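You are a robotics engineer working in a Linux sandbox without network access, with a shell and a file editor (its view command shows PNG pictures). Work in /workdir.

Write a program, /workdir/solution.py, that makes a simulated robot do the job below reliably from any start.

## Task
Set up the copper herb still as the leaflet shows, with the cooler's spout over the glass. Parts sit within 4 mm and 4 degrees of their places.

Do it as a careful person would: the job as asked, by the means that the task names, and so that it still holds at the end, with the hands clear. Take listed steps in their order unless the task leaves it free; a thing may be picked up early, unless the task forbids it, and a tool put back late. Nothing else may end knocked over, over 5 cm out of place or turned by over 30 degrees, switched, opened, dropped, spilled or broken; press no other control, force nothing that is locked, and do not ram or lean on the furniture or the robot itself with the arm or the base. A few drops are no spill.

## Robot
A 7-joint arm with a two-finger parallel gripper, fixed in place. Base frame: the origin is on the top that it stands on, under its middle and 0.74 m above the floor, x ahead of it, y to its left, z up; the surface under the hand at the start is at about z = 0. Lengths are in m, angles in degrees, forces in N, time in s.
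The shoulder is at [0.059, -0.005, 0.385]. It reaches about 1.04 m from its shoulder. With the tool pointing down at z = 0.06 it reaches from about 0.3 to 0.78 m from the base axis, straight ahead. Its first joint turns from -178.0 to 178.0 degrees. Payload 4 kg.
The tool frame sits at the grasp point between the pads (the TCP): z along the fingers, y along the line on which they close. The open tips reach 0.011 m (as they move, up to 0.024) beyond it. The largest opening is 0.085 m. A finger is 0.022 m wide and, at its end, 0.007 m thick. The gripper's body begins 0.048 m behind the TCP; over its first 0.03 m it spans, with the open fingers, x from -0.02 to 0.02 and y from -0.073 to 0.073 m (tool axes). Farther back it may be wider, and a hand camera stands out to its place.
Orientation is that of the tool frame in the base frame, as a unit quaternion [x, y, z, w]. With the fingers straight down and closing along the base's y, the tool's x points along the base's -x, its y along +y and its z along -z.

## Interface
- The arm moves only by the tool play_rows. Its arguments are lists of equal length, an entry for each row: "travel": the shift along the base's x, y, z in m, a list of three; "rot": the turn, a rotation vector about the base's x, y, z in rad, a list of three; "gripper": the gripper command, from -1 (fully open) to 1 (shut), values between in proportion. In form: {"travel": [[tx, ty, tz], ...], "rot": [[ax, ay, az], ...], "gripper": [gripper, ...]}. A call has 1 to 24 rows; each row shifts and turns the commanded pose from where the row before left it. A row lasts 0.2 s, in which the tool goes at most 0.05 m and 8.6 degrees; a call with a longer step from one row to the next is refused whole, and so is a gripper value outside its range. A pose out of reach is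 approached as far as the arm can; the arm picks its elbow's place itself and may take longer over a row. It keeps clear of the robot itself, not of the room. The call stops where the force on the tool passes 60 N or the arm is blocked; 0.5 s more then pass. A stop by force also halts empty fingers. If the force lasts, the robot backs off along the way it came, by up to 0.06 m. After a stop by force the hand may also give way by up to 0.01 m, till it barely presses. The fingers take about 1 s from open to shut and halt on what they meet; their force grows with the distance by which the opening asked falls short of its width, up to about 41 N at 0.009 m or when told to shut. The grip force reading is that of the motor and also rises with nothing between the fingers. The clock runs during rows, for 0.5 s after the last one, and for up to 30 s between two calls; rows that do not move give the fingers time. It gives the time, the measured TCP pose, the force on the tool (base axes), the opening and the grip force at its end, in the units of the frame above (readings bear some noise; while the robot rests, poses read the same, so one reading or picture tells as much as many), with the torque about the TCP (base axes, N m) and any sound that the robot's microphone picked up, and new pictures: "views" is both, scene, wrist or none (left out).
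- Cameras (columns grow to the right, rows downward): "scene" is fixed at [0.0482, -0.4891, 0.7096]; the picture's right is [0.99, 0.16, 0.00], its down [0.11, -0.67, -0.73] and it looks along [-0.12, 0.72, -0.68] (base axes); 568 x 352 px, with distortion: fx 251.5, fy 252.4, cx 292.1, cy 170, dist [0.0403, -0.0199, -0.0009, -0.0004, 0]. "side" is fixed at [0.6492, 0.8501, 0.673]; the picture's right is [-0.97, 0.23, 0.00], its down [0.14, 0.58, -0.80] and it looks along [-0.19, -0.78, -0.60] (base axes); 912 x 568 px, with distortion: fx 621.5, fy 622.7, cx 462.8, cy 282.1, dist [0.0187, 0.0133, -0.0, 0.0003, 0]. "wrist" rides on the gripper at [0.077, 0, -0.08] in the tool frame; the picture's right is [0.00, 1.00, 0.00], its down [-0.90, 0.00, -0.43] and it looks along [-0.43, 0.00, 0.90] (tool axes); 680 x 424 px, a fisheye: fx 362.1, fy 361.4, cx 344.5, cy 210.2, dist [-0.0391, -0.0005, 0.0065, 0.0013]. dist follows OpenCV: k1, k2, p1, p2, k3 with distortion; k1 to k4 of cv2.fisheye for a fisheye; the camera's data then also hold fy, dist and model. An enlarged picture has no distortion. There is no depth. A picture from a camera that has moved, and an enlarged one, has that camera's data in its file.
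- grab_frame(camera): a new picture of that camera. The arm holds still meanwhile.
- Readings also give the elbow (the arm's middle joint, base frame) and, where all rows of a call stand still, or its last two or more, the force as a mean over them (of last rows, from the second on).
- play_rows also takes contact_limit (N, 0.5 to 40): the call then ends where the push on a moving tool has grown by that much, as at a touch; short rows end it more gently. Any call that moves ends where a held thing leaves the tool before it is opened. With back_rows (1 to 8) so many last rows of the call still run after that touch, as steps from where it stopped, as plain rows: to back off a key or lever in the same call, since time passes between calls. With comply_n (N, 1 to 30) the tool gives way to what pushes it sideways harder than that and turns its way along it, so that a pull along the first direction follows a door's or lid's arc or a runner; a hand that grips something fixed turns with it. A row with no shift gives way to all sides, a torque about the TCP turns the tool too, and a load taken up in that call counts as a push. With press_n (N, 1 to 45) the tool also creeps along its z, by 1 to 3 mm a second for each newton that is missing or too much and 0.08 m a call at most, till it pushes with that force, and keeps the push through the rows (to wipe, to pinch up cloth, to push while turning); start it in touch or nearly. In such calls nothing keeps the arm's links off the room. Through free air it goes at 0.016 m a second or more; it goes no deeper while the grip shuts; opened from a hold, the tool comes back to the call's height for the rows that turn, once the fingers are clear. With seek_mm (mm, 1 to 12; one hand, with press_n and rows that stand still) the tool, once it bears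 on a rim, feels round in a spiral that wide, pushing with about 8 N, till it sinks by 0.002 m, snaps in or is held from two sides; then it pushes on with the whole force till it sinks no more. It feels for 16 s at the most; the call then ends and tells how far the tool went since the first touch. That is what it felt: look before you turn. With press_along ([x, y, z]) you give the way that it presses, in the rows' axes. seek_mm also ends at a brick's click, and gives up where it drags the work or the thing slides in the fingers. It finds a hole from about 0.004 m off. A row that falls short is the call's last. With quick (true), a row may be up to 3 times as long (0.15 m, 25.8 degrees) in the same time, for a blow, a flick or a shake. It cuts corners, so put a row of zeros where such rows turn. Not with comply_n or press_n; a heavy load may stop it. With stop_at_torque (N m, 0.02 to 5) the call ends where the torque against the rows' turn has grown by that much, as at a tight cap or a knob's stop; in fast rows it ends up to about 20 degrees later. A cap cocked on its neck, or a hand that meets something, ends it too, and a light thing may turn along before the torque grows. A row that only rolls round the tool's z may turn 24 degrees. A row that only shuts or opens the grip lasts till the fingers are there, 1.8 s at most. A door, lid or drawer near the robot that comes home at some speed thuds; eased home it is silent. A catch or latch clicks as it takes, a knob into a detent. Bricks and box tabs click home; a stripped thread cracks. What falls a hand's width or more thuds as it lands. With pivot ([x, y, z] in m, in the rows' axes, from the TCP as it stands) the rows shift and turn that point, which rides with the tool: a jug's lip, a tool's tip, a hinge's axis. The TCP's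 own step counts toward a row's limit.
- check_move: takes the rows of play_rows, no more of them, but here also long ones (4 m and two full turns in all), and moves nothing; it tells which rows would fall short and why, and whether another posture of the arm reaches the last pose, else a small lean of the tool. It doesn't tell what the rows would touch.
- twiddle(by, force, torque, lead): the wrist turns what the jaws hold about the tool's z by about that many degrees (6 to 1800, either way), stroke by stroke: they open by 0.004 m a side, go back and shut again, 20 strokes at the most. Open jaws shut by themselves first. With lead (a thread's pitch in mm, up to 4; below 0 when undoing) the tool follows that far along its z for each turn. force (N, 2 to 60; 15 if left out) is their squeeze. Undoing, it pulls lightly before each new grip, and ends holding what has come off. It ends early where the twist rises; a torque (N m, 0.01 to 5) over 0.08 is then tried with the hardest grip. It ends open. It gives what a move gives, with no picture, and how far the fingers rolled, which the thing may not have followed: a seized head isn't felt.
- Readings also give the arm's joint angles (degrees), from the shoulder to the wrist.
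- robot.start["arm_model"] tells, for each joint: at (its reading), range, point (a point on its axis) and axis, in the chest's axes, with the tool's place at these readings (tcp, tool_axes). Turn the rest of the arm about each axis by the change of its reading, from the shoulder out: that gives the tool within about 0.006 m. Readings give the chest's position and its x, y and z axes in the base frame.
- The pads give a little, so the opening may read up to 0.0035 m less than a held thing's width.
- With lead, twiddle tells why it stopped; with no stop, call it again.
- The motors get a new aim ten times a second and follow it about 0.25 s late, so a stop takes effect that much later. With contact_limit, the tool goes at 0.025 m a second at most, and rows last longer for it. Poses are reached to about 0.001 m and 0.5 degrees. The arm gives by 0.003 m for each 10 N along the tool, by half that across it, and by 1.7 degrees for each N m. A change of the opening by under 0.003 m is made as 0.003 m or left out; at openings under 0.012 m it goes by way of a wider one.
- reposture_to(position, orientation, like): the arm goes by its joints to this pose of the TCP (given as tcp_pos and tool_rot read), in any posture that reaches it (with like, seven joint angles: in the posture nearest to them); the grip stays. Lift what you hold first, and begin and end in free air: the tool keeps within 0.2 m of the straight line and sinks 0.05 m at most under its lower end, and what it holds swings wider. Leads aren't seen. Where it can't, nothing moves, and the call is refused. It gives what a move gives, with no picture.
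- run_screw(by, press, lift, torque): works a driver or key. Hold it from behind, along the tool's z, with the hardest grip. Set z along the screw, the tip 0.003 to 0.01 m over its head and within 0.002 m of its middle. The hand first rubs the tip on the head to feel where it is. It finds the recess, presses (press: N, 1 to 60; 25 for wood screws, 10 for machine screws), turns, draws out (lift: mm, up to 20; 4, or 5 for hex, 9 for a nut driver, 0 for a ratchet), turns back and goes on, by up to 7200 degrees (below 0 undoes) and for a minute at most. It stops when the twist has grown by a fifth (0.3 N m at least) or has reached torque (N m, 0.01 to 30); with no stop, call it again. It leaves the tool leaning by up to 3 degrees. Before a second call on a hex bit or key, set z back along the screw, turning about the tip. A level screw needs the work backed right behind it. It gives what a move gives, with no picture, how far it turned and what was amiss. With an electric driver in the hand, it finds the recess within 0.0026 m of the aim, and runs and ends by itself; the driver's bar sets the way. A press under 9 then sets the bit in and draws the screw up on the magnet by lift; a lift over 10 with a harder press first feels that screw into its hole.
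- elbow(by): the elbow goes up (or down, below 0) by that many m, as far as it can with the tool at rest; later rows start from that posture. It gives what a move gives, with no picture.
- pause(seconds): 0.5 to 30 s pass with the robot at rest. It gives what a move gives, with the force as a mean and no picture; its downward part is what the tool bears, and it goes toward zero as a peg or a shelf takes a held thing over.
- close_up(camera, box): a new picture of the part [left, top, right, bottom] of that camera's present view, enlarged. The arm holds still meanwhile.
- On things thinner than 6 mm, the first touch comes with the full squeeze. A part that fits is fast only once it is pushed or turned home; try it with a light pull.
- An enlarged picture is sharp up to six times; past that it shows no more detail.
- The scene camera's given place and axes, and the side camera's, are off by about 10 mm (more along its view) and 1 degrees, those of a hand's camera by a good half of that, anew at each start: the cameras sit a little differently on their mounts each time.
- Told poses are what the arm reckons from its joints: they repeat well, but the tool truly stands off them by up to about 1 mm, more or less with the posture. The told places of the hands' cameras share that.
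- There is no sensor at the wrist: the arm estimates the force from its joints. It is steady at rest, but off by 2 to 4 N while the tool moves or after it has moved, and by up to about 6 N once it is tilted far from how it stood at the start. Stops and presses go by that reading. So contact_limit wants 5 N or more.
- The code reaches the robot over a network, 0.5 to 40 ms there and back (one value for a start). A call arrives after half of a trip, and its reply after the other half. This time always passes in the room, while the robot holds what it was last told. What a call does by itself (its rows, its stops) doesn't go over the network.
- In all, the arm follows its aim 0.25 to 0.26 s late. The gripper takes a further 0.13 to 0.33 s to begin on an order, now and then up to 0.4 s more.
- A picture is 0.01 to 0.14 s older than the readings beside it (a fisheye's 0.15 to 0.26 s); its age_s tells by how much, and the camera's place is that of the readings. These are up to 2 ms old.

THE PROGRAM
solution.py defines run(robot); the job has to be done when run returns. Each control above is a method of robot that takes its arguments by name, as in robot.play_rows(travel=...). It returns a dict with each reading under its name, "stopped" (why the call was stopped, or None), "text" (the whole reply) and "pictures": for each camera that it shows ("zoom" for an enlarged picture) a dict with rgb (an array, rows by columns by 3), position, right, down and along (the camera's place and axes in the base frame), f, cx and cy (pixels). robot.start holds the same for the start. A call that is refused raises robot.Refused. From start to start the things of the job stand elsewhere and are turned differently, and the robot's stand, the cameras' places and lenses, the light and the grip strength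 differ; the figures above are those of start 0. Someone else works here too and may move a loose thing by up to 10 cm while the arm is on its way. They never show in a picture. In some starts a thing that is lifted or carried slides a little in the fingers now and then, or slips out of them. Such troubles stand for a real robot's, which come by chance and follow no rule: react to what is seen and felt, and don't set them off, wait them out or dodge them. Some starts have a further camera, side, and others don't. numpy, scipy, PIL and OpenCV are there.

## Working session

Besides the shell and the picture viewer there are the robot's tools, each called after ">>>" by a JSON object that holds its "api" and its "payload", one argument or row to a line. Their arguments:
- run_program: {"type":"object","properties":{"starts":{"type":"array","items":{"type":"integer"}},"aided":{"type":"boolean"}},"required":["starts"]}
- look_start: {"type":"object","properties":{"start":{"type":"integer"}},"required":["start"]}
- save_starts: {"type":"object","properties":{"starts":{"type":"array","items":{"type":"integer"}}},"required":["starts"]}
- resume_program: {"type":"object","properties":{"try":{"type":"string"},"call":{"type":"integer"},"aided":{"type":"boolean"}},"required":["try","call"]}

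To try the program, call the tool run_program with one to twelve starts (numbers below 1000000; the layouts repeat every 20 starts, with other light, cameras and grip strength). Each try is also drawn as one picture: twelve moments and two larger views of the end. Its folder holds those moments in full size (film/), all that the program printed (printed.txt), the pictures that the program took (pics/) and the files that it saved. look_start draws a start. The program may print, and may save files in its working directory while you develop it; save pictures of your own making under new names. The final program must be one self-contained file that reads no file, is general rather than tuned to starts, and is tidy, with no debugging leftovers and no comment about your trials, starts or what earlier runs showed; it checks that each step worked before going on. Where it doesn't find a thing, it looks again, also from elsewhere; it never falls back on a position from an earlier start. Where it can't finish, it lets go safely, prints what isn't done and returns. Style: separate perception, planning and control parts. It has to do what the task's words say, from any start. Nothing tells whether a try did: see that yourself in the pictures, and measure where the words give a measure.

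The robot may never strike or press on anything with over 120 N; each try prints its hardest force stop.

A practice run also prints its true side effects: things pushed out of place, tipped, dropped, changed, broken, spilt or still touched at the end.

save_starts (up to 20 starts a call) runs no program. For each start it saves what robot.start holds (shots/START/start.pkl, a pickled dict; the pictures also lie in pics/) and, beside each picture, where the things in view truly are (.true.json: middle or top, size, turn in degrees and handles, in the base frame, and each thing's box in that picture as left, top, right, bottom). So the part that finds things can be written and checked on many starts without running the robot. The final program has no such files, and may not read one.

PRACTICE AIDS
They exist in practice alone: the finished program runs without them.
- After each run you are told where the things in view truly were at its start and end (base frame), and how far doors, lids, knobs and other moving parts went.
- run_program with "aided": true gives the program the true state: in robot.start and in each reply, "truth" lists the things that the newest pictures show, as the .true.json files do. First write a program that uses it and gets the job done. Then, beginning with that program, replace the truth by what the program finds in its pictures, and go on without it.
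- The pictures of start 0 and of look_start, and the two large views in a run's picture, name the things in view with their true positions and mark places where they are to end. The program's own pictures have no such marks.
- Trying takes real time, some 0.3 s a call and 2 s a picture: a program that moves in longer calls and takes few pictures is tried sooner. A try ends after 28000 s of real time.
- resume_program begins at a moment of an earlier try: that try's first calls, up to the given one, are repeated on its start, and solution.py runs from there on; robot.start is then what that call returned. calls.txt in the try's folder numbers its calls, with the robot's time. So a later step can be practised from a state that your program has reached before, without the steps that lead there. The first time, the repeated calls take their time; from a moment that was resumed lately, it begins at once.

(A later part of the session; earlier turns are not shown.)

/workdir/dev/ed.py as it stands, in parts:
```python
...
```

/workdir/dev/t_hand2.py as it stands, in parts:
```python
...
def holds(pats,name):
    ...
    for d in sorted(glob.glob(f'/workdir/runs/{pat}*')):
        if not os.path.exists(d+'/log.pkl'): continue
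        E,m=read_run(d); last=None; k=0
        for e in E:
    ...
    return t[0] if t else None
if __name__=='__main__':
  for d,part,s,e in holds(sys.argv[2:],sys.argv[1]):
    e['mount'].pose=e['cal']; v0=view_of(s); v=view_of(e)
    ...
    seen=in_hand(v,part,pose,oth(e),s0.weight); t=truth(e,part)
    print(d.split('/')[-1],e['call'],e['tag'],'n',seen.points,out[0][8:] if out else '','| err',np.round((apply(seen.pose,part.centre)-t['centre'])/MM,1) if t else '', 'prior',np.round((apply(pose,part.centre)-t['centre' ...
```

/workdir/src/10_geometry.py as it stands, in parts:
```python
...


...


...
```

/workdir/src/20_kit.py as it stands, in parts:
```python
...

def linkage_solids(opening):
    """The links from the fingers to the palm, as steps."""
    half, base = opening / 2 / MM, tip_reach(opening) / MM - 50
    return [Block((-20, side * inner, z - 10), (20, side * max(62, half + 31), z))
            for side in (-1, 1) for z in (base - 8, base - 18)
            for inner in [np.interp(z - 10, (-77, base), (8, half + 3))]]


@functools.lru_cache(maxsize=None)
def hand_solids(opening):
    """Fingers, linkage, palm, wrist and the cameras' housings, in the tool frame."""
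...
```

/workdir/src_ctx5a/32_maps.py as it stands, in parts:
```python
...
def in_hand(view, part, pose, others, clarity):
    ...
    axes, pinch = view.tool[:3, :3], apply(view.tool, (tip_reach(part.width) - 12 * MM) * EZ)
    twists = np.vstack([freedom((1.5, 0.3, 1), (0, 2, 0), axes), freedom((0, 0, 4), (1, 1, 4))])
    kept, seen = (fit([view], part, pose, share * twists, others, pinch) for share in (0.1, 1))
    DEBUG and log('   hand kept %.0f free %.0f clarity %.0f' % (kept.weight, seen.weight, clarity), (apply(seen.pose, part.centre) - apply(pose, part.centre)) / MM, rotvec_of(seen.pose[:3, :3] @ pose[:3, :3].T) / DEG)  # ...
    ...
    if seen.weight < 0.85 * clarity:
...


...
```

View /workdir/v/a.jpg

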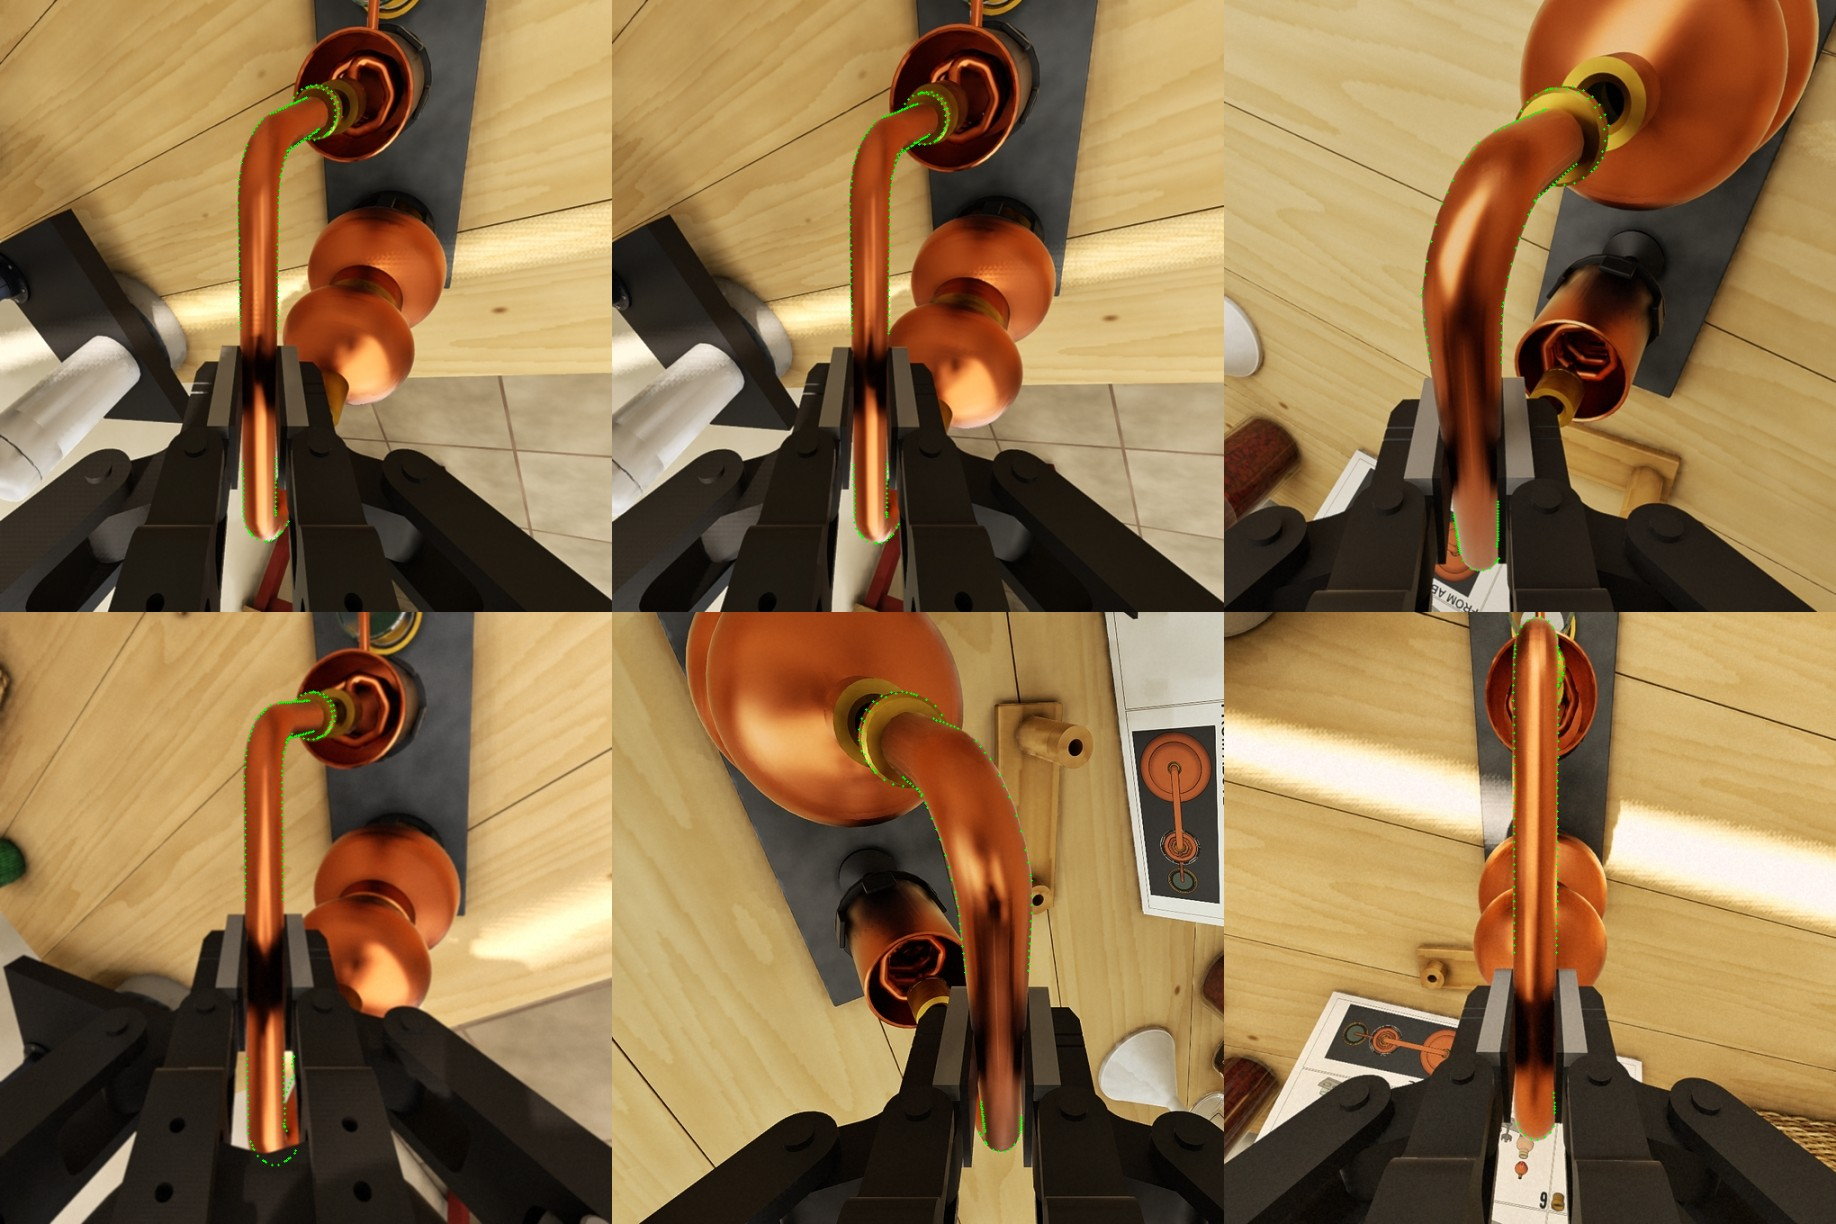

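```bash
cd /workdir && PYTHONPATH=dev python - <<'EOF'
from ed import F
with F('src/32_maps.py') as f:
    f.rep("""    twists = np.vstack([freedom((1.5, 0.3, 1), (0, 2, 0), axes), freedom((0, 0, 4), (1, 1, 4))])
""","""    fall = unit(axes[:, 1] * axes[2, 1] - EZ)
    twists = np.vstack([freedom((1.5, 0.3, 1), (2, 2.2, 1), axes), freedom((0, 0, 0), (0, 0, 4), pose[:3, :3]),
                        np.r_[4 * MM * fall, 0, 0, 0]])
""")
    f.rep("shifted(pose, -drop * MM * EZ) @ upright","shifted(pose, drop * MM * fall) @ upright")
with F('src/20_kit.py') as f:
    f.cut('def linkage_solids','@functools.lru_cache(maxsize=None)\ndef hand_solids','''def linkage_solids(opening):
    """The links from the fingers to the palm, as steps, and the palm's face."""
    half, base = opening / 2 / MM, tip_reach(opening) / MM - 50
    return [Block((-20, -42, -60), (20, 42, -49))] + [
        Block((-20, side * inner, z - 10), (20, side * max(62, half + 31), z))
        for side in (-1, 1) for z in (base - 8, base - 18) for inner in [np.interp(z - 10, (-77, base), (8, half + 3))]]


''')
EOF
grep -n "def cut" -A8 dev/ed.py; sed -n '/def linkage_solids/,/^def hand_solids/p' src/20_kit.py
PYTHONPATH=dev python - <<'EOF'
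from ed import F
with F('/workdir/dev/t_hand2.py') as f:
    f.rep("if not os.path.exists(d+'/log.pkl'): continue","if not os.path.exists(d+'/log.pkl'): continue\n        cnt=0")
    f.rep("k<2:","k<2 and e['call']<400:")
    f.rep("    print(d.split","    er=(apply(seen.pose,part.centre)-t['centre'])/MM; pr=(apply(pose,part.centre)-t['centre'])/MM; ALL.setdefault(part.name,[]).append(np.r_[er,pr,abs(lean_of(seen.pose)/DEG-t['tilt'])])\n    if np.abs(np.r_[er,pr]).max()>2.5 or abs(lean_of(seen.pose)/DEG-t['tilt'])>2: print(d.split")
    f.rep("if __name__=='__main__':","ALL={}\nif __name__=='__main__':")
open('/workdir/dev/t_hand2.py','a').write("  for n,a in ALL.items(): print(n,len(a),'median abs',np.median(np.abs(a),axis=0),'rms',np.sqrt(np.mean(np.square(a),axis=0)))\n")
EOF
python dev/t_hand2.py '' 020 021
```

```text
8:    def cut(s,a,b,new):
9-        "replace from a up to (not including) b; b None = to the end"
10-        assert s.s.count(a)==1,(s.s.count(a),a); i=s.s.index(a); j=s.s.index(b,i+1) if b else len(s.s); s.s=s.s[:i]+new+s.s[j:]
def linkage_solids(opening):
    """The links from the fingers to the palm, as steps, and the palm's face."""
    half, base = opening / 2 / MM, tip_reach(opening) / MM - 50
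    return [Block((-20, -42, -60), (20, 42, -49))] + [
        Block((-20, side * inner, z - 10), (20, side * max(62, half + 31), z))
        for side in (-1, 1) for z in (base - 8, base - 18) for inner in [np.interp(z - 10, (-77, base), (8, half + 3))]]


@functools.lru_cache(maxsize=None)
def hand_solids(opening):
020_start1 66 above spirit burner n 162 kept 82 free 83 clarity 81 [ 0.21 -0.13  0.18] [-0.08  0.02  0.02] | err [ 0.7 -0.1  0.7] prior [ 0.6 -0.1  0.6] lean 0.0 0
020_start1 88 above glass n 269 kept 95 free 95 clarity 105 [-0.04 -0.04  0.06] [-0.17 -0.12  0.03] | err [-0.2  0.   0.7] prior [-0.2  0.   0.6] lean 0.1 0
020_start1 111 above pot stand n 552 kept 196 free 255 clarity 184 [0.12 0.04 0.34] [ 1.41  0.21 -0.48] | err [0.5 0.6 0.3] prior [ 0.4  0.5 -0. ] lean 1.3 1
020_start1 131 above pot n 294 kept 166 free 164 clarity 155 [-0.03 -0.01  0.07] [-0.06  0.15  0.32] | err [ 1.3 -0.3  0.4] prior [ 1.4 -0.3  0.4] lean 0.3 0
020_start1 152 above herb basket n 272 kept 123 free 123 clarity 122 [ 0.11 -0.11  0.09] [-0.18 -0.05  0.05] | err [0.8 0.2 0.5] prior [0.7 0.3 0.5] lean 0.1 0
020_start1 176 above dome n 217 kept 106 free 106 clarity 110 [-0.37  0.24 -0.11] [ 0.13 -0.05  0.14] | err [0.8 0.1 1.1] prior [0.8 0.  1. ] lean 0.5 0
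020_start1 197 above cooler n 266 kept 138 free 140 clarity 121 [0.15 0.02 0.09] [-0.22  0.22  0.09] | err [0.  0.  0.1] prior [0.  0.  0.1] lean 0.3 0
020_start1 201 touch cooler n 271 kept 86 free 123 clarity 121 [ 0.16  0.05 -0.31] [-0.61  1.96  0.05] | err [-0.1  0.3  0.6] prior [-0.3  0.2  0.9] lean 1.9 2
020_start1 227 above pipe n 122 kept 53 free 56 clarity 58 [0.14 0.35 0.5 ] [ 0.29 -0.31  0.16] | err [-0.5  0.3  0.1] prior [-0.5  0.2 -0.1] lean 0.4 0
020_start13 58 above spirit burner n 176 kept 95 free 96 clarity 89 [ 0.14 -0.24  0.08] [-0.04 -0.14  0.14] | err [0.3 0.7 0.8] prior [0.3 0.7 0.7] lean 0.3 0
020_start13 80 above glass n 262 kept 94 free 95 clarity 115 [0.1  0.02 0.14] [-0.16  0.05 -0.05] | err [0.1 0.6 0.1] prior [0.1 0.6 0.1] lean 0.5 1
020_start13 102 above pot stand n 564 kept 271 free 271 clarity 273 [ 0.1  -0.03  0.06] [ 0.11 -0.15 -0.1 ] | err [0.6 0.1 0.1] prior [ 0.5  0.1 -0. ] lean 0.3 0
020_start13 123 above pot n 289 kept 191 free 192 clarity 188 [ 0.14 -0.23  0.22] [-0.12  0.08  0.01] | err [ 0.9  0.4 -0. ] prior [ 0.8  0.5 -0.1] lean 0.2 0
020_start13 148 above herb basket n 284 kept 144 free 145 clarity 163 [-0.2  -0.15  0.03] [-0.05  0.18 -0.32] | err [ 0.5  0.5 -0.4] prior [ 0.6  0.5 -0.5] lean 0.3 0
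020_start13 170 above dome n 171 kept 91 free 93 clarity 86 [0.32 0.03 0.65] [ 0.11  0.24 -0.06] | err [ 1.2 -0.3  0.3] prior [ 1.2 -0.3  0.2] lean 0.1 0
020_start13 191 above cooler n 305 kept 175 free 179 clarity 164 [ 0.02 -0.    0.07] [-0.48  0.07 -0.06] | err [-0.1  1.3  0.1] prior [-0.1  1.4  0.1] lean 0.2 0
020_start13 213 above pipe n 155 kept 99 free 92 clarity 80 [-1.12  0.39 -1.12] [ 0.03  1.27 -0.01] | err [ 1.2  0.8 -1.4] prior [ 1.3  0.7 -1.4] lean 0.3 1
020_start2 58 above spirit burner n 168 kept 89 free 91 clarity 85 [-0.09  0.03  0.08] [ 0.11  0.05 -0.44] | err [-0.5 -0.8  0.7] prior [-0.5 -0.8  0.6] lean 0.2 0
020_start2 81 above glass n 281 kept 81 free 85 clarity 113 [-0.33 -0.02  0.79] [-0.    0.21  0.03] | err [-0.7 -0.   1.2] prior [-0.6 -0.1  0.9] lean 0.1 0
020_start2 102 above pot stand n 551 kept 243 free 247 clarity 245 [-0.04  0.05  0.06] [ 0.29 -0.29 -0.04] | err [-0.3 -0.3  0.6] prior [-0.3 -0.4  0.5] lean 0.1 0
020_start2 123 above pot n 283 kept 162 free 167 clarity 151 [-0.27 -0.44  0.35] [0.07 0.07 0.12] | err [-0.2  0.2  0.1] prior [-0.1  0.4  0.1] lean 0.1 0
020_start2 148 above herb basket n 136 kept 77 free 78 clarity 66 [-0.04  0.    0.02] [ 0.04  0.22 -0.32] | err [0.2 0.9 0.8] prior [0.3 0.9 0.8] lean 0.2 0
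020_start2 171 above dome n 154 kept 82 free 87 clarity 79 [ 0.39 -0.02  0.84] [-0.09  0.13 -0.06] | err [-0.1  0.7  0.6] prior [-0.2  0.7  0.4] lean 0.1 0
020_start2 192 above cooler n 288 kept 161 free 165 clarity 145 [-0.17  0.05 -0.08] [-0.26  0.12  0.61] | err [-0.2  0.5  1.1] prior [-0.2  0.5  1.1] lean 0.5 0
020_start2 216 above pipe n 157 kept 86 free 89 clarity 69 [-0.21  0.04  0.9 ] [ 0.43 -0.16 -0.17] | err [ 0.2 -1.   0. ] prior [ 0.2 -1.   0. ] lean 0.2 0
020_start3 55 above spirit burner n 209 kept 114 free 115 clarity 111 [-0.28  0.03  0.74] [ 0.01 -0.14 -0.05] | err [ 0.1 -0.3  0.8] prior [ 0.1 -0.3  0.7] lean 0.2 0
020_start3 130 above glass n 272 kept 80 free 111 clarity 73 [-0.19  0.57  0.13] [ 1.4   0.65 -1.37] | err [0.6 0.5 0.7] prior [ 0.8 -0.1  0.5] lean 1.3 1
020_start3 152 above glass n 261 kept 84 free 85 clarity 113 [0.19 0.25 0.28] [0.02 0.15 0.11] | err [0.2 0.2 0. ] prior [ 0.2  0.1 -0. ] lean 0.4 0
020_start3 215 above pot stand n 563 kept 246 free 255 clarity 262 [-0.05  0.01  0.11] [0.04 0.54 0.11] | err [-0.5 -0.7  1.1] prior [-0.5 -0.7  0.9] lean 0.2 1
020_start3 237 above pot n 282 kept 164 free 180 clarity 168 [ 0.26 -0.6  -0.4 ] [ 0.48 -0.09 -0.09] | err [-0.5 -0.6  0.5] prior [-0.7 -0.4  1.3] lean 0.2 0
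020_start3 261 above herb basket n 269 kept 140 free 141 clarity 105 [ 0.06 -0.09  0.01] [-0.14 -0.03 -0.07] | err [0.8 0.1 0.2] prior [0.7 0.1 0.2] lean 0.3 0
020_start3 283 above dome n 161 kept 84 free 90 clarity 85 [ 0.01 -0.01  0.86] [-0.16  0.31  0.47] | err [ 0.  -0.2  0.3] prior [ 0.1 -0.1  0.1] lean 0.2 0
020_start3 305 above cooler n 309 kept 63 free 170 clarity 144 [ 0.46 -1.2  -4.27] [ 0.26  0.48 -4.38] | err [ 0.7 -0.3  0.6] prior [0.2 0.9 4.9] lean 0.5 0
020_start3 308 above cooler n 310 kept 60 free 167 clarity 144 [ 0.58 -1.13 -4.25] [ 0.27  0.42 -4.25] | err [0.1 0.  0.6] prior [-0.4  1.2  4.9] lean 0.3 0
020_start3 329 above pipe n 168 kept 102 free 104 clarity 90 [-0.28 -0.03  0.25] [ 0.77 -0.59 -0.51] | err [ 0.8 -0.4 -0.1] prior [ 0.8 -0.4 -0. ] lean 0.3 0
020_start4 98 above spirit burner n 207 kept 117 free 117 clarity 120 [-0.04 -0.08  0.28] [-0.21  0.19 -0.02] | err [0.3 0.2 0.3] prior [0.3 0.2 0.2] lean 0.3 0
020_start4 120 above glass n 264 kept 91 free 93 clarity 109 [-0.07 -0.03  0.05] [-0.27 -0.02  0.06] | err [-0.6  0.6  0.3] prior [-0.6  0.7  0.2] lean 0.4 0
020_start4 143 above pot stand n 602 kept 268 free 286 clarity 274 [ 0.   -0.22  0.22] [-0.6 -0.4  0.1] | err [-0.2  0.8  0.8] prior [-0.2  0.8  0.6] lean 0.5 1
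020_start4 165 above pot n 280 kept 170 free 170 clarity 173 [-0.02  0.02  0.17] [-0.25 -0.07  0.07] | err [-0.2  0.  -0. ] prior [-0.2  0.1 -0.1] lean 0.1 0
020_start4 186 above herb basket n 271 kept 148 free 148 clarity 143 [ 0.01  0.05 -0.02] [ 0.03 -0.04  0.05] | err [-0.7 -0.7  0.2] prior [-0.7 -0.7  0.2] lean 0.3 0
020_start4 209 above dome n 176 kept 94 free 94 clarity 96 [0.02 0.07 0.1 ] [-0.03  0.13  0.09] | err [-0.6  0.6  0. ] prior [-0.6  0.6  0. ] lean 0.2 0
020_start4 231 above cooler n 313 kept 169 free 169 clarity 166 [ 0.06 -0.02  0.04] [-0.05  0.26 -0.01] | err [-0.3  1.   0.1] prior [-0.3  1.   0.1] lean 0.3 0
020_start4 255 above pipe n 162 kept 79 free 81 clarity 88 [ 0.02 -0.63  0.39] [-1.18 -0.96  0.13] | err [-0.4  0.7 -0.7] prior [-0.4  0.7 -0.7] lean 0.5 1
020_start7 76 above spirit burner n 173 kept 80 free 80 clarity 77 [ 0.05 -0.08  0.09] [ 0.01  0.15 -0.16] | err [ 1.1 -0.2  0.2] prior [ 1.1 -0.2  0.2] lean 0.3 0
020_start7 98 above glass n 265 kept 82 free 84 clarity 97 [-0.05 -0.11  0.11] [-0.07  0.28 -0.36] | err [0.4 1.3 0.5] prior [0.5 1.3 0.4] lean 0.2 0
020_start7 120 above pot stand n 557 kept 168 free 212 clarity 156 [0.01 0.01 0.2 ] [ 1.25 -0.01 -0.19] | err [ 1.  -0.2  0.2] prior [ 1.  -0.2 -0. ] lean 1.2 1
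020_start7 142 above pot n 284 kept 141 free 142 clarity 137 [-0.03  0.03  0.08] [-0.03 -0.03  0.17] | err [ 0.6 -0.8  0.7] prior [ 0.6 -0.8  0.7] lean 0.4 0
020_start7 164 above herb basket n 291 kept 129 free 129 clarity 114 [-0.08 -0.04 -0.01] [ 0.02  0.01 -0.42] | err [ 0.3 -1.   0.7] prior [ 0.3 -1.   0.8] lean 0.4 0
020_start7 187 above dome n 168 kept 74 free 84 clarity 65 [0.06 0.8  1.35] [0.28 0.26 0.11] | err [0.6 0.2 1.6] prior [ 0.6 -0.6  0.2] lean 0.6 1
020_start7 209 above cooler n 260 kept 136 free 141 clarity 132 [-0.07 -0.16 -0.04] [-0.05  0.48 -0.38] | err [ 0.4 -0.4  0.7] prior [ 0.4 -0.3  0.7] lean 0.2 0
020_start7 230 above pipe n 161 kept 80 free 88 clarity 80 [0.07 0.2  0.32] [ 0.92  0.59 -0.4 ] | err [ 0.1 -1.  -0.4] prior [ 0.2 -1.  -0.3] lean 0.4 0
021_start45 67 above spirit burner n 208 kept 125 free 125 clarity 117 [-0.16  0.08  0.34] [-0.04  0.12  0.02] | err [-0.2  0.9  0.4] prior [-0.2  0.9  0.4] lean 0.2 0
021_start45 88 above glass n 269 kept 93 free 92 clarity 116 [ 0.19 -0.1   0.29] [-0.13  0.02 -0.05] | err [0.1 0.  0.6] prior [0.1 0.  0.5] lean 0.2 0
021_start45 108 above pot stand n 574 kept 121 free 303 clarity 173 [-0.07 -0.24  0.89] [-3.98  0.62  1.49] | err [-0.   0.7 -0.2] prior [ 0.   0.9 -1.1] lean 4.2 4
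021_start45 111 above pot stand n 576 kept 119 free 306 clarity 173 [-0.09 -0.34  0.84] [-4.01  0.67  1.5 ] | err [ 0.7  0.2 -0. ] prior [ 0.8  0.6 -0.9] lean 0.2 0
021_start45 131 above pot n 287 kept 165 free 179 clarity 175 [ 0.19 -0.18 -2.6 ] [-0.58 -0.11  0.  ] | err [0.  0.6 1. ] prior [-0.2  0.6  3.3] lean 0.4 1
021_start45 218 above herb basket n 280 kept 146 free 145 clarity 145 [-0.08 -0.07 -0.09] [-0.06  0.05 -0.06] | err [0.5 0.1 0. ] prior [0.5 0.2 0.1] lean 0.2 0
021_start45 243 above dome n 136 kept 69 free 70 clarity 73 [ 0.2  -0.01  0.26] [ 0.03 -0.22 -0.04] | err [ 0.9  0.5 -0.4] prior [ 0.8  0.5 -0.5] lean 0.2 0
021_start45 263 above cooler n 330 kept 38 free 179 clarity 150 [ 0.01 -0.8  -6.53] [-0.64  0.34 -2.74] | err [-0.   0.8 -0.1] prior [-0.1  1.6  6.4] lean 0.6 0
021_start45 266 above cooler n 331 kept 45 free 182 clarity 150 [ 0.09 -0.71 -6.55] [-0.71  0.36 -2.64] | err [0.1 0.7 0.4] prior [0.1 1.4 6.9] lean 0.1 1
021_start46 61 above spirit burner n 165 kept 96 free 97 clarity 91 [0.1  0.21 0.09] [ 0.1  -0.14  0.13] | err [0.3 0.8 0.6] prior [0.3 0.8 0.6] lean 0.3 0
021_start46 83 above glass n 272 kept 93 free 95 clarity 101 [-0.17 -0.02  0.15] [-0.08  0.24  0.09] | err [-1.   0.5  0.5] prior [-0.9  0.5  0.4] lean 0.1 0
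021_start46 104 above pot stand n 598 kept 305 free 304 clarity 327 [0.01 0.01 0.04] [-0.   -0.09 -0.  ] | err [-0.4  0.5  1.2] prior [-0.4  0.5  1.2] lean 0.0 0
021_start46 125 above pot n 289 kept 177 free 177 clarity 173 [-0.03  0.01  0.12] [-0.16 -0.06  0.06] | err [-0.2  0.4  1. ] prior [-0.2  0.4  0.9] lean 0.1 0
021_start46 146 above herb basket n 268 kept 145 free 145 clarity 144 [0.02 0.06 0.09] [-0.07 -0.03  0.12] | err [-0.7  1.2  0.5] prior [-0.7  1.2  0.4] lean 0.2 0
021_start46 170 above dome n 206 kept 105 free 106 clarity 102 [-0.14  0.04 -0.01] [-0.15  0.04  0.83] | err [0.1 0.3 0.8] prior [0.2 0.3 0.8] lean 0.4 1
021_start46 191 above cooler n 293 kept 158 free 160 clarity 151 [ 0.1  -0.02 -0.01] [ 0.03 -0.37  0.14] | err [-1.2 -0.9  0.2] prior [-1.2 -0.9  0.2] lean 0.3 0
021_start46 214 above pipe n 140 kept 71 free 74 clarity 83 [-0.09  0.22  0.26] [0.37 0.26 0.14] | err [-1.3  0.6  0.2] prior [-1.2  0.5  0.2] lean 0.4 0
021_start48 67 above spirit burner n 169 kept 86 free 85 clarity 85 [ 0.05  0.08 -0.02] [ 0.19 -0.09  0.25] | err [ 0.6 -0.9  0.2] prior [ 0.6 -0.9  0.2] lean 0.3 0
021_start48 89 above glass n 111 kept 53 free 55 clarity 115 [-0.46  0.72 -0.38] [0.45 0.27 0.03] | err [0.4 0.5 0.4] prior [0.4 0.4 0.4] lean 0.2 0
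021_start48 112 above pot stand n 548 kept 232 free 236 clarity 223 [-0.12  0.09  0.08] [0.29 0.03 0.05] | err [1.  0.2 0.3] prior [1.  0.1 0.3] lean 0.3 0
021_start48 133 above pot n 281 kept 154 free 154 clarity 150 [-0.05  0.11  0.03] [ 0.24  0.04 -0.08] | err [ 0.4 -0.3  0. ] prior [ 0.4 -0.4  0. ] lean 0.2 0
021_start48 155 above herb basket n 285 kept 118 free 118 clarity 113 [-0.04  0.17  0.01] [ 0.21  0.06 -0.  ] | err [ 0.4 -0.8  0.1] prior [ 0.4 -0.8  0.1] lean 0.1 0
021_start48 176 above dome n 169 kept 73 free 77 clarity 83 [ 0.21 -0.26  0.47] [ 0.04  0.13 -0.  ] | err [ 0.3 -0.8 -0.3] prior [ 0.3 -0.7 -0.4] lean 0.0 0
021_start48 197 above cooler n 320 kept 152 free 154 clarity 153 [-0.18 -0.17  0.13] [ 0.19 -0.42  0.6 ] | err [-0.4 -0.3  0.4] prior [-0.3 -0.3  0.4] lean 0.2 0
021_start48 220 above pipe n 148 kept 59 free 67 clarity 64 [-0.28 -0.35 -0.22] [-0.35  0.93 -0.08] | err [ 0.4 -0.4  0.4] prior [ 0.6 -0.1  0.7] lean 0.8 1
021_start49 67 above spirit burner n 157 kept 68 free 70 clarity 76 [ 0.09 -0.29 -0.1 ] [ 0.21 -0.01 -0.04] | err [ 0.4 -0.6  0.1] prior [ 0.4 -0.5  0.4] lean 0.3 0
021_start49 89 above glass n 141 kept 58 free 61 clarity 95 [-0.08  0.1   0.02] [-0.41  0.18  0.07] | err [0.4 0.2 0.7] prior [0.5 0.2 0.7] lean 0.4 0
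021_start49 111 above pot stand n 581 kept 259 free 259 clarity 251 [-0.04 -0.04 -0.08] [-0.02  0.12 -0.  ] | err [0.5 0.1 0.7] prior [0.6 0.1 0.8] lean 0.2 0
021_start49 132 above pot n 281 kept 153 free 153 clarity 132 [0.17 0.05 0.12] [-0.1  -0.09  0.02] | err [0.6 0.4 1. ] prior [0.5 0.3 0.9] lean 0.1 0
021_start49 153 above herb basket n 263 kept 116 free 116 clarity 118 [0.01 0.11 0.15] [ 0.27 -0.21  0.  ] | err [-0.1 -0.4  1. ] prior [-0.1 -0.4  0.9] lean 0.1 0
021_start49 176 above dome n 200 kept 89 free 87 clarity 89 [-0.15  0.11 -0.07] [-0.08 -0.08 -0.06] | err [ 0.7 -0.1  0.5] prior [ 0.7 -0.1  0.5] lean 0.1 0
021_start49 199 above cooler n 270 kept 94 free 123 clarity 122 [-0.4  -0.32 -0.07] [-0.52  0.45  2.58] | err [-0.2 -0.1  0.5] prior [0.2 0.3 0.5] lean 0.3 0
021_start49 203 touch cooler n 260 kept 81 free 109 clarity 122 [-0.4  -0.31 -0.06] [-0.29  0.33  2.72] | err [-0.7  0.2  0.5] prior [-0.3  0.5  0.5] lean 0.1 0
021_start49 276 above pipe n 120 kept 54 free 58 clarity 57 [0.09 0.39 0.99] [ 0.41 -0.28  0.27] | err [ 0.2 -1.2 -0. ] prior [ 0.2 -1.2 -0.3] lean 0.4 1
021_start50 73 above spirit burner n 169 kept 105 free 105 clarity 92 [-0.11  0.15  0.09] [ 0.03 -0.07  0.13] | err [-0.4 -0.6 -0.4] prior [-0.4 -0.6 -0.3] lean 0.4 0
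021_start50 94 above glass n 260 kept 71 free 83 clarity 104 [0.75 0.16 1.22] [-0.4   0.62  0.05] | err [0.1 0.4 0.6] prior [-0.7  0.2 -0.6] lean 0.5 0
021_start50 114 above pot stand n 608 kept 298 free 300 clarity 305 [-0.07 -0.03 -0.12] [-0.12  0.12 -0.01] | err [0.4 0.1 0. ] prior [0.5 0.2 0.1] lean 0.2 0
021_start50 161 above pot n 284 kept 162 free 161 clarity 161 [ 0.06 -0.15  0.17] [-0.28  0.05 -0.  ] | err [0.2 0.7 0. ] prior [ 0.2  0.8 -0. ] lean 0.5 0
021_start50 181 above herb basket n 263 kept 130 free 131 clarity 117 [0.02 0.11 0.05] [-0.02  0.03  0.12] | err [0.1 0.9 0.4] prior [0.1 0.9 0.4] lean 0.1 0
< truncated lines 104-130 >
...5 114 above pot stand n 575 kept 33 free 229 clarity 237 [-0.2   0.09 -4.57] [-0.36 -0.06 -0.48] | err [1.3 0.2 1.1] prior [1.5 0.1 5.7] lean 0.1 0
021_start55 134 above pot n 282 kept 150 free 148 clarity 141 [ 0.1  -0.05  0.2 ] [0.08 0.14 0.01] | err [1.2 0.3 0.9] prior [1.2 0.2 0.9] lean 0.1 0
021_start55 197 above herb basket n 141 kept 68 free 69 clarity 57 [ 0.11 -0.13  0.03] [-0.32 -0.08 -0.13] | err [0.6 1.8 0.2] prior [0.6 1.9 0.2] lean 0.3 0
021_start55 222 above dome n 169 kept 74 free 81 clarity 77 [ 0.37 -0.33  0.54] [-0.    0.19  0.25] | err [0.8 0.9 0.6] prior [0.7 1.  0.5] lean 0.3 0
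021_start55 245 above cooler n 288 kept 78 free 143 clarity 116 [-0.74 -0.42 -2.14] [ 0.49  0.08 -2.22] | err [0.6 0.4 0.6] prior [1.3 0.8 2.7] lean 0.5 0
021_start55 265 above pipe n 161 kept 90 free 96 clarity 101 [ 0.11  0.1  -0.28] [-0.9 -0.3 -0.1] | err [ 1.1  0.6 -0. ] prior [ 1.1  0.7 -0. ] lean 0.2 0
021_start56 54 above spirit burner n 169 kept 101 free 101 clarity 93 [ 0.04 -0.07  0.09] [-0.12  0.08  0.02] | err [ 0.5 -0.4  0.3] prior [ 0.5 -0.4  0.2] lean 0.5 0
021_start56 99 above glass n 298 kept 40 free 87 clarity 136 [-0.16 -0.35 -7.03] [-0.47  0.31  0.05] | err [ 0.7 -0.1  1. ] prior [0.8 0.2 8. ] lean 0.2 0
021_start56 102 above glass n 298 kept 40 free 95 clarity 136 [-0.31  0.03 -7.19] [0.19 0.54 0.1 ] | err [ 0.9 -0.6 -0.1] prior [ 1.2 -0.6  7.1] lean 0.5 0
021_start56 126 above pot stand n 585 kept 268 free 279 clarity 295 [ 0.36 -0.03 -0.62] [-0.58 -0.62 -0.23] | err [ 0.2  0.5 -0.3] prior [0.  0.6 0.5] lean 0.9 1
021_start56 147 above pot n 277 kept 160 free 160 clarity 162 [0.06 0.01 0.16] [-0.14  0.05 -0.01] | err [0.6 0.8 0.3] prior [0.6 0.8 0.3] lean 0.2 0
021_start56 169 above herb basket n 282 kept 18 free 143 clarity 126 [ 0.05  0.14 -5.26] [0.31 0.08 0.1 ] | err [ 0.1 -0.8 -0.1] prior [ 0.  -1.   5.2] lean 0.2 0
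021_start56 172 above herb basket n 282 kept 18 free 142 clarity 126 [ 0.07  0.15 -5.25] [ 0.35 -0.01  0.09] | err [-0.1 -0.9  0.4] prior [-0.2 -1.1  5.7] lean 0.2 0
021_start56 236 above dome n 176 kept 90 free 94 clarity 91 [-0.3  -0.24  0.43] [0.43 0.29 0.43] | err [ 0.6 -1.   0.4] prior [ 0.7 -1.   0.4] lean 0.2 0
021_start56 259 above cooler n 322 kept 162 free 163 clarity 146 [0.15 0.03 0.18] [-0.24  0.07 -0.26] | err [-0.1  0.2  0.6] prior [-0.1  0.2  0.6] lean 0.2 0
021_start56 282 above pipe n 149 kept 23 free 85 clarity 58 [-1.59  1.5   5.1 ] [ 0.88 -1.73  0.8 ] | err [ 1.2 -0.8  1.1] prior [ 2.8 -2.3 -4. ] lean 2.1 2
021_start57 55 above spirit burner n 211 kept 117 free 117 clarity 111 [-0.11 -0.16  0.49] [-0.13  0.11 -0.  ] | err [ 0.6 -0.1 -0.1] prior [ 0.7 -0.1 -0.2] lean 0.1 0
021_start57 76 above glass n 269 kept 75 free 87 clarity 92 [ 0.05 -0.34  0.68] [0.04 0.99 0.72] | err [ 0.5 -0.9  1. ] prior [ 0.4 -0.6  0.3] lean 0.8 1
021_start57 100 above pot stand n 550 kept 27 free 264 clarity 258 [ 0.53 -0.79  7.22] [-5.4   8.62 -3.78] | err [ 0.6 -0.3 -0.2] prior [ 0.1  0.5 -7.4] lean 10.3 10
021_start57 103 above pot stand n 539 kept 21 free 242 clarity 258 [-0.52 -1.4   7.2 ] [-5.23  8.58 -2.25] | err [ 0.5 -0.3  0.5] prior [ 1.   1.1 -6.7] lean 0.0 0
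021_start57 151 above pot n 282 kept 149 free 151 clarity 148 [ 0.01 -0.31  0.1 ] [-0.35  0.08 -0.07] | err [ 0.2 -0.4  1.1] prior [ 0.2 -0.2  1.1] lean 0.2 0
021_start57 173 above herb basket n 273 kept 134 free 135 clarity 138 [ 0.11 -0.05  0.05] [-0.16 -0.03  0.07] | err [ 0.5 -0.7 -0.1] prior [ 0.5 -0.7 -0.1] lean 0.2 0
021_start57 195 above dome n 152 kept 80 free 86 clarity 83 [ 0.18 -0.57  0.87] [-0.18 -0.15  0.1 ] | err [ 0.4 -0.3  0.2] prior [ 0.2 -0.1  0.1] lean 0.4 0
021_start57 216 above cooler n 290 kept 169 free 171 clarity 159 [ 0.09 -0.08 -0.13] [-0.26 -0.1   0.32] | err [-0.3 -0.2  0.6] prior [-0.3 -0.1  0.6] lean 0.4 0
021_start57 238 above pipe n 179 kept 76 free 99 clarity 86 [-0.53  0.49 -3.4 ] [ 1.31 -2.17  0.01] | err [ 1.1 -0.6  3.1] prior [ 1.7 -1.1  6.5] lean 2.4 4
021_start57 242 touch pipe n 178 kept 76 free 116 clarity 86 [-1.61  0.19 -5.86] [ 0.6  -2.33  0.42] | err [-0.7 -0.1  0.9] prior [ 0.9 -0.3  6.8] lean 2.1 3
021_start57 410 above pipe n 180 kept 112 free 113 clarity 94 [ 0.02 -0.11  0.21] [0.25 0.18 0.06] | err [1.2 0.  0.6] prior [1.2 0.1 0.5] lean 93.7 93
021_start57 444 above pipe n 157 kept 88 free 93 clarity 114 [ 0.39 -0.36 -0.2 ] [-0.73  0.39 -0.48] | err [-1.4  0.3  1.4] prior [-1.4  0.3  1.2] lean 93.9 94
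021_start57 477 above pipe n 207 kept 97 free 114 clarity 93 [-0.3  -0.17 -0.72] [-0.08  1.63 -0.33] | err [ 1.2 -0.1  1.3] prior [1.5 0.1 2. ] lean 94.6 94
021_start57 507 above pipe n 200 kept 89 free 110 clarity 75 [ 0.33  0.16 -0.91] [1.25 0.03 0.21] | err [-0.  -0.   0.5] prior [-0.3 -0.2  1.4] lean 93.5 94
021_start57 539 above pipe n 135 kept 80 free 91 clarity 79 [ 0.32 -0.51 -0.75] [ 0.89 -0.59  0.18] | err [0.7 0.4 0.9] prior [0.4 0.9 1.6] lean 93.3 94
021_start57 570 above pipe n 207 kept 91 free 105 clarity 75 [0.43 0.55 0.21] [ 0.95 -0.43  0.24] | err [-0.7  0.3  0.7] prior [-1.1 -0.2  0.5] lean 93.8 94
021_start57 599 above pipe n 131 kept 83 free 90 clarity 80 [ 0.21 -0.39 -0.79] [ 0.77 -0.61  0.05] | err [ 0.2 -0.3  1.7] prior [ 0.1 -0.2  1.8] lean 93.9 94
021_start57 633 above pipe n 206 kept 87 free 102 clarity 76 [0.43 0.7  0.38] [ 0.93 -0.55  0.14] | err [-0.3 -0.6  0.7] prior [-0.7 -1.3  0.3] lean 93.3 94
021_start57 665 above pipe n 134 kept 83 free 91 clarity 80 [ 0.14 -0.56 -1.03] [ 1.17 -0.37  0.02] | err [-0.2  0.6  1.6] prior [-0.2  0.7  1.7] lean 93.9 94
021_start57 698 above pipe n 208 kept 92 free 105 clarity 75 [0.37 0.83 0.71] [ 0.94 -0.27  0.1 ] | err [-0.1 -0.1  0.9] prior [-0.5 -0.9  0.2] lean 93.5 94
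021_start57 731 above pipe n 208 kept 85 free 103 clarity 76 [0.49 0.87 0.65] [ 1.05 -0.59  0.13] | err [ 0.1 -0.1  0.4] prior [-0.4 -1.  -0.2] lean 93.2 94
021_start57 762 above pipe n 210 kept 92 free 106 clarity 75 [0.45 0.87 0.87] [ 0.96 -0.38  0.11] | err [-0.5  0.2  0.7] prior [-1.  -0.6 -0.1] lean 93.4 94
021_start57 793 above pipe n 210 kept 83 free 105 clarity 79 [0.55 0.85 0.68] [ 1.01 -0.55  0.18] | err [-0.4 -0.2  0.8] prior [-1.  -1.1  0.1] lean 93.2 94
021_start57 824 above pipe n 205 kept 85 free 102 clarity 76 [0.46 0.72 0.62] [ 0.96 -0.32  0.24] | err [ 0.2 -0.   0.7] prior [-0.3 -0.7  0. ] lean 93.4 94
021_start57 854 above pipe n 207 kept 87 free 103 clarity 73 [0.49 0.82 0.62] [ 1.07 -0.52  0.18] | err [-0.4 -0.4  0.7] prior [-0.9 -1.3  0.1] lean 93.3 94
021_start57 886 above pipe n 207 kept 88 free 103 clarity 76 [0.41 0.72 0.73] [ 1.  -0.2  0.2] | err [-0.5 -0.6  0.6] prior [-0.9 -1.3 -0.1] lean 93.4 94
021_start57 918 above pipe n 130 kept 81 free 90 clarity 80 [ 0.21 -0.37 -0.81] [ 0.97 -0.5   0.06] | err [ 0.2 -0.3  1.2] prior [ 0.1 -0.3  1.2] lean 93.8 94
021_start57 950 above pipe n 207 kept 93 free 104 clarity 78 [ 0.36  0.09 -0.86] [ 1.05 -0.38  0.18] | err [-0.4 -0.5  0. ] prior [-0.7 -0.6  0.9] lean 93.4 94
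021_start57 982 above pipe n 207 kept 88 free 105 clarity 75 [0.48 0.87 0.64] [ 1.06 -0.43  0.18] | err [-0.8  0.1  0.1] prior [-1.3 -0.8 -0.5] lean 93.4 94
021_start57 1013 above pipe n 207 kept 87 free 105 clarity 76 [0.5  0.7  0.42] [ 1.04 -0.43  0.26] | err [-0.4 -0.2 -0.1] prior [-0.9 -0.9 -0.5] lean 93.4 94
021_start57 1043 above pipe n 211 kept 86 free 104 clarity 77 [0.47 0.7  0.73] [ 1.02 -0.38  0.24] | err [-0.3 -0.   0.3] prior [-0.8 -0.7 -0.5] lean 93.3 94
021_start57 1075 above pipe n 207 kept 88 free 105 clarity 74 [0.46 0.67 0.51] [ 1.02 -0.47  0.24] | err [-0.5 -0.7  0. ] prior [-1.  -1.3 -0.5] lean 93.4 94
021_start57 1107 above pipe n 208 kept 96 free 105 clarity 75 [ 0.35  0.33 -0.35] [ 1.02 -0.48  0.04] | err [-1.   0.1 -0.2] prior [-1.   0.   0.4] lean 93.9 94
021_start57 1137 above pipe n 130 kept 82 free 90 clarity 79 [ 0.21 -0.42 -0.66] [ 0.84 -0.39  0.13] | err [ 0.2 -0.   1.1] prior [0.1 0.  1. ] lean 93.9 94
021_start57 1167 above pipe n 209 kept 95 free 102 clarity 78 [ 0.3   0.2  -0.93] [ 1.03 -0.45  0.09] | err [ 0.  -0.3  0. ] prior [-0.  -0.3  0.9] lean 93.9 94
021_start57 1197 above pipe n 211 kept 86 free 105 clarity 76 [0.45 0.7  0.54] [ 1.01 -0.4   0.2 ] | err [ 0.3 -0.7 -0. ] prior [-0.1 -1.4 -0.6] lean 93.4 94
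021_start57 1227 above pipe n 207 kept 87 free 104 clarity 77 [0.46 0.85 0.74] [ 0.98 -0.49  0.16] | err [-0.7 -0.   0.1] prior [-1.1 -0.9 -0.6] lean 93.2 94
021_start57 1259 above pipe n 207 kept 88 free 104 clarity 74 [0.47 0.74 0.51] [ 0.99 -0.61  0.16] | err [-0.8 -0.4  0.7] prior [-1.3 -1.1  0.2] lean 93.3 94
021_start57 1290 above pipe n 206 kept 88 free 106 clarity 76 [0.51 0.83 0.54] [ 1.12 -0.47  0.14] | err [0.1 0.2 0.9] prior [-0.4 -0.6  0.4] lean 93.3 94
021_start57 1322 above pipe n 206 kept 90 free 105 clarity 76 [0.45 0.8  0.79] [ 0.89 -0.44  0.18] | err [0.1 0.4 0.4] prior [-0.3 -0.4 -0.4] lean 93.5 94
021_start57 1352 above pipe n 207 kept 89 free 104 clarity 75 [0.42 0.76 0.72] [ 1.03 -0.32  0.17] | err [-0.6 -0.5  0.3] prior [-1.  -1.2 -0.4] lean 93.5 94
021_start57 1385 above pipe n 207 kept 89 free 105 clarity 72 [0.44 0.78 0.72] [ 0.9  -0.51  0.14] | err [-0.3 -0.3  0.7] prior [-0.8 -1.1 -0.1] lean 93.2 94
021_start57 1416 above pipe n 208 kept 97 free 105 clarity 77 [ 0.31  0.18 -0.71] [ 0.98 -0.45  0.12] | err [-0.   0.4  0.7] prior [-0.1  0.4  1.4] lean 93.8 94
021_start57 1448 above pipe n 206 kept 80 free 104 clarity 76 [0.59 0.66 0.64] [ 0.89 -0.65  0.3 ] | err [-0.6 -0.7  0.6] prior [-1.1 -1.3 -0. ] lean 93.2 94
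021_start57 1479 above pipe n 207 kept 88 free 107 clarity 75 [0.45 0.8  0.65] [ 1.09 -0.47  0.16] | err [-0.4 -0.5  0.5] prior [-0.8 -1.3 -0.1] lean 93.6 94
021_start57 1509 above pipe n 209 kept 97 free 104 clarity 79 [ 0.32  0.3  -0.41] [ 1.   -0.51  0.04] | err [-0.9 -0.4  0.7] prior [-1.  -0.5  1.3] lean 93.9 94
021_start57 1542 above pipe n 206 kept 85 free 104 clarity 76 [0.54 0.77 0.65] [ 1.09 -0.47  0.24] | err [-0.1  0.   0. ] prior [-0.6 -0.8 -0.6] lean 93.3 94
021_start57 1573 above pipe n 211 kept 92 free 107 clarity 77 [0.42 0.84 0.55] [ 1.03 -0.5   0.09] | err [-0.5  0.4  0.5] prior [-0.9 -0.5 -0. ] lean 93.3 94
021_start57 1604 above pipe n 209 kept 88 free 106 clarity 76 [0.46 0.96 0.79] [ 1.05 -0.4   0.06] | err [-0.7  0.2  0.5] prior [-1.2 -0.7 -0.3] lean 93.4 94
021_start57 1634 above pipe n 206 kept 92 free 103 clarity 74 [ 0.47  0.38 -0.21] [ 1.06 -0.55  0.16] | err [-0.2 -0.4  0.5] prior [-0.6 -0.7  0.7] lean 93.3 94
021_start57 1664 above pipe n 208 kept 90 free 105 clarity 76 [0.43 0.91 0.71] [ 0.93 -0.53  0.06] | err [-0.2 -0.1 -0. ] prior [-0.6 -1.  -0.7] lean 93.4 94
021_start57 1694 above pipe n 207 kept 89 free 105 clarity 75 [0.45 0.67 0.35] [ 1.09 -0.46  0.2 ] | err [-0.7 -0.1  0.8] prior [-1.2 -0.8  0.4] lean 93.4 94
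021_start57 1724 above pipe n 207 kept 83 free 105 clarity 77 [0.55 0.71 0.65] [ 1.04 -0.48  0.31] | err [-0.1  0.4  0.7] prior [-0.6 -0.3  0.1] lean 93.2 94
021_start57 1818 above pipe n 134 kept 89 free 91 clarity 80 [0.16 0.   0.02] [-0.15 -0.14  0.05] | err [ 0.3 -0.5  0.3] prior [ 0.2 -0.5  0.3] lean 94.0 94
021_start57 1850 above pipe n 138 kept 85 free 95 clarity 78 [ 0.12 -0.41 -0.85] [ 1.06 -0.33 -0.03] | err [-0.  -0.2  1. ] prior [-0.1  0.2  1.8] lean 93.6 94
021_start57 1883 above pipe n 139 kept 85 free 95 clarity 81 [ 0.18 -0.53 -0.82] [ 0.96 -0.36  0.05] | err [-0.1 -0.1  0.8] prior [-0.3  0.4  1.6] lean 93.5 94
021_start57 1914 above pipe n 134 kept 84 free 92 clarity 78 [ 0.24 -0.39 -0.72] [ 0.73 -0.48  0.08] | err [0.4 0.4 2. ] prior [0.3 0.4 2.1] lean 93.9 94
021_start57 1944 above pipe n 131 kept 81 free 89 clarity 77 [ 0.25 -0.49 -0.86] [ 0.93 -0.52  0.14] | err [ 0.2 -0.2  2. ] prior [ 0.1 -0.1  2. ] lean 93.9 94
021_start57 1975 above pipe n 132 kept 82 free 91 clarity 80 [ 0.21 -0.43 -0.69] [ 0.72 -0.53  0.08] | err [-0.   0.3  1.6] prior [-0.2  0.4  1.6] lean 93.8 94
021_start57 2072 above pipe n 205 kept 117 free 123 clarity 100 [0.44 0.08 0.16] [ 0.08 -0.43 -0.23] | err [ 0.3 -0.9  1.3] prior [ 0.3 -0.9  1.2] lean 93.9 94
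021_start57 2104 above pipe n 207 kept 100 free 111 clarity 79 [ 0.26  0.35 -1.12] [ 1.36 -0.26  0.26] | err [-1.  -0.1  0.4] prior [-1.1 -0.1  1.3] lean 93.9 94
021_start57 2135 above pipe n 209 kept 103 free 114 clarity 74 [0.06 0.96 0.68] [ 1.24 -0.31  0.1 ] | err [ 0.  -1.1 -0.9] prior [-0.1 -1.1 -0.6] lean 94.2 94
021_start58 75 above spirit burner n 172 kept 77 free 77 clarity 72 [-0.1  -0.11  0.22] [ 0.38  0.09 -0.04] | err [ 0.2 -0.5  0.2] prior [ 0.2 -0.5  0.1] lean 0.1 0
021_start58 95 above glass n 264 kept 79 free 78 clarity 102 [ 0.48 -0.11  0.38] [0.04 0.07 0.03] | err [-0.1  0.9  0.5] prior [-0.1  0.9  0.5] lean 0.2 0
021_start58 115 above pot stand n 549 kept 218 free 219 clarity 228 [-0.07 -0.03 -0.02] [ 0.02  0.12 -0.03] | err [0.1 0.2 0.6] prior [0.2 0.2 0.6] lean 0.4 1
021_start58 136 above pot n 284 kept 162 free 161 clarity 154 [-0.02 -0.13  0.16] [0.01 0.13 0.01] | err [0.6 0.1 1.1] prior [0.7 0.2 1. ] lean 0.1 0
021_start58 172 above herb basket n 142 kept 75 free 73 clarity 61 [-0.02  0.31  0.09] [-0.03  0.09  0.25] | err [-0.1  1.3  0.7] prior [-0.   1.2  0.6] lean 0.2 0
021_start58 194 above dome n 169 kept 70 free 75 clarity 70 [-0.24  0.73  1.04] [0.15 0.25 0.02] | err [-0.   0.2  0.3] prior [0.  0.1 0.2] lean 0.2 0
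021_start58 215 above cooler n 304 kept 143 free 151 clarity 140 [ 0.16 -0.19  0.18] [0.01 0.44 0.16] | err [ 0.8 -0.1  0.9] prior [ 0.8 -0.1  0.9] lean 0.1 0
021_start58 235 above pipe n 165 kept 89 free 90 clarity 81 [ 0.2  -0.13  0.96] [ 0.43 -0.41 -0.12] | err [-0.   0.8 -0.3] prior [-0.1  0.8 -0.2] lean 0.1 1
021_start59 113 above glass n 120 kept 65 free 66 clarity 120 [ 0.09 -0.05  0.07] [-0.36  0.05  0.26] | err [ 0.9  0.7 -0.3] prior [ 0.9  0.7 -0.3] lean 0.3 1
021_start59 133 above pot stand n 572 kept 299 free 301 clarity 297 [-0.03  0.1  -0.25] [0.15 0.3  0.1 ] | err [1.  2.1 0.4] prior [1.  2.  0.8] lean 0.2 0
021_start59 153 above pot n 284 kept 160 free 160 clarity 157 [-0.04  0.04  0.14] [-0.14  0.08  0.15] | err [0.3 1.8 0.2] prior [0.3 1.8 0.1] lean 0.2 0
021_start59 173 above herb basket n 276 kept 146 free 146 clarity 141 [ 0.04 -0.04  0.1 ] [-0.12  0.04 -0.04] | err [0.9 1.8 0.4] prior [0.9 1.8 0.4] lean 0.2 0
021_start59 195 above dome n 175 kept 88 free 90 clarity 97 [0.11 0.19 0.4 ] [-0.17  0.4  -0.13] | err [ 0.4  1.1 -0.2] prior [ 0.4  1.  -0.3] lean 0.1 0
021_start59 215 above cooler n 266 kept 132 free 138 clarity 147 [ 0.06 -0.13  0.03] [-0.73 -0.07 -0.89] | err [-0.1  0.8 -0.4] prior [-0.1  0.8 -0.6] lean 0.8 1
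021_start59 236 above pipe n 130 kept 56 free 59 clarity 63 [ 0.19 -0.08  0.57] [-0.24  0.14  0.29] | err [1.3 1.5 0.6] prior [1.3 1.5 0.5] lean 0.4 0Traceback (most recent call last):
  File "<stdin>", line 2, in <module>
  File "/workdir/dev/ed.py", line 2, in __init__
    def __init__(s,p): s.p='/workdir/'+p; s.s=open(s.p).read()
                                              ~~~~^^^^^
FileNotFoundError: [Errno 2] No such file or directory: '/workdir//workdir/dev/t_hand2.py'
```

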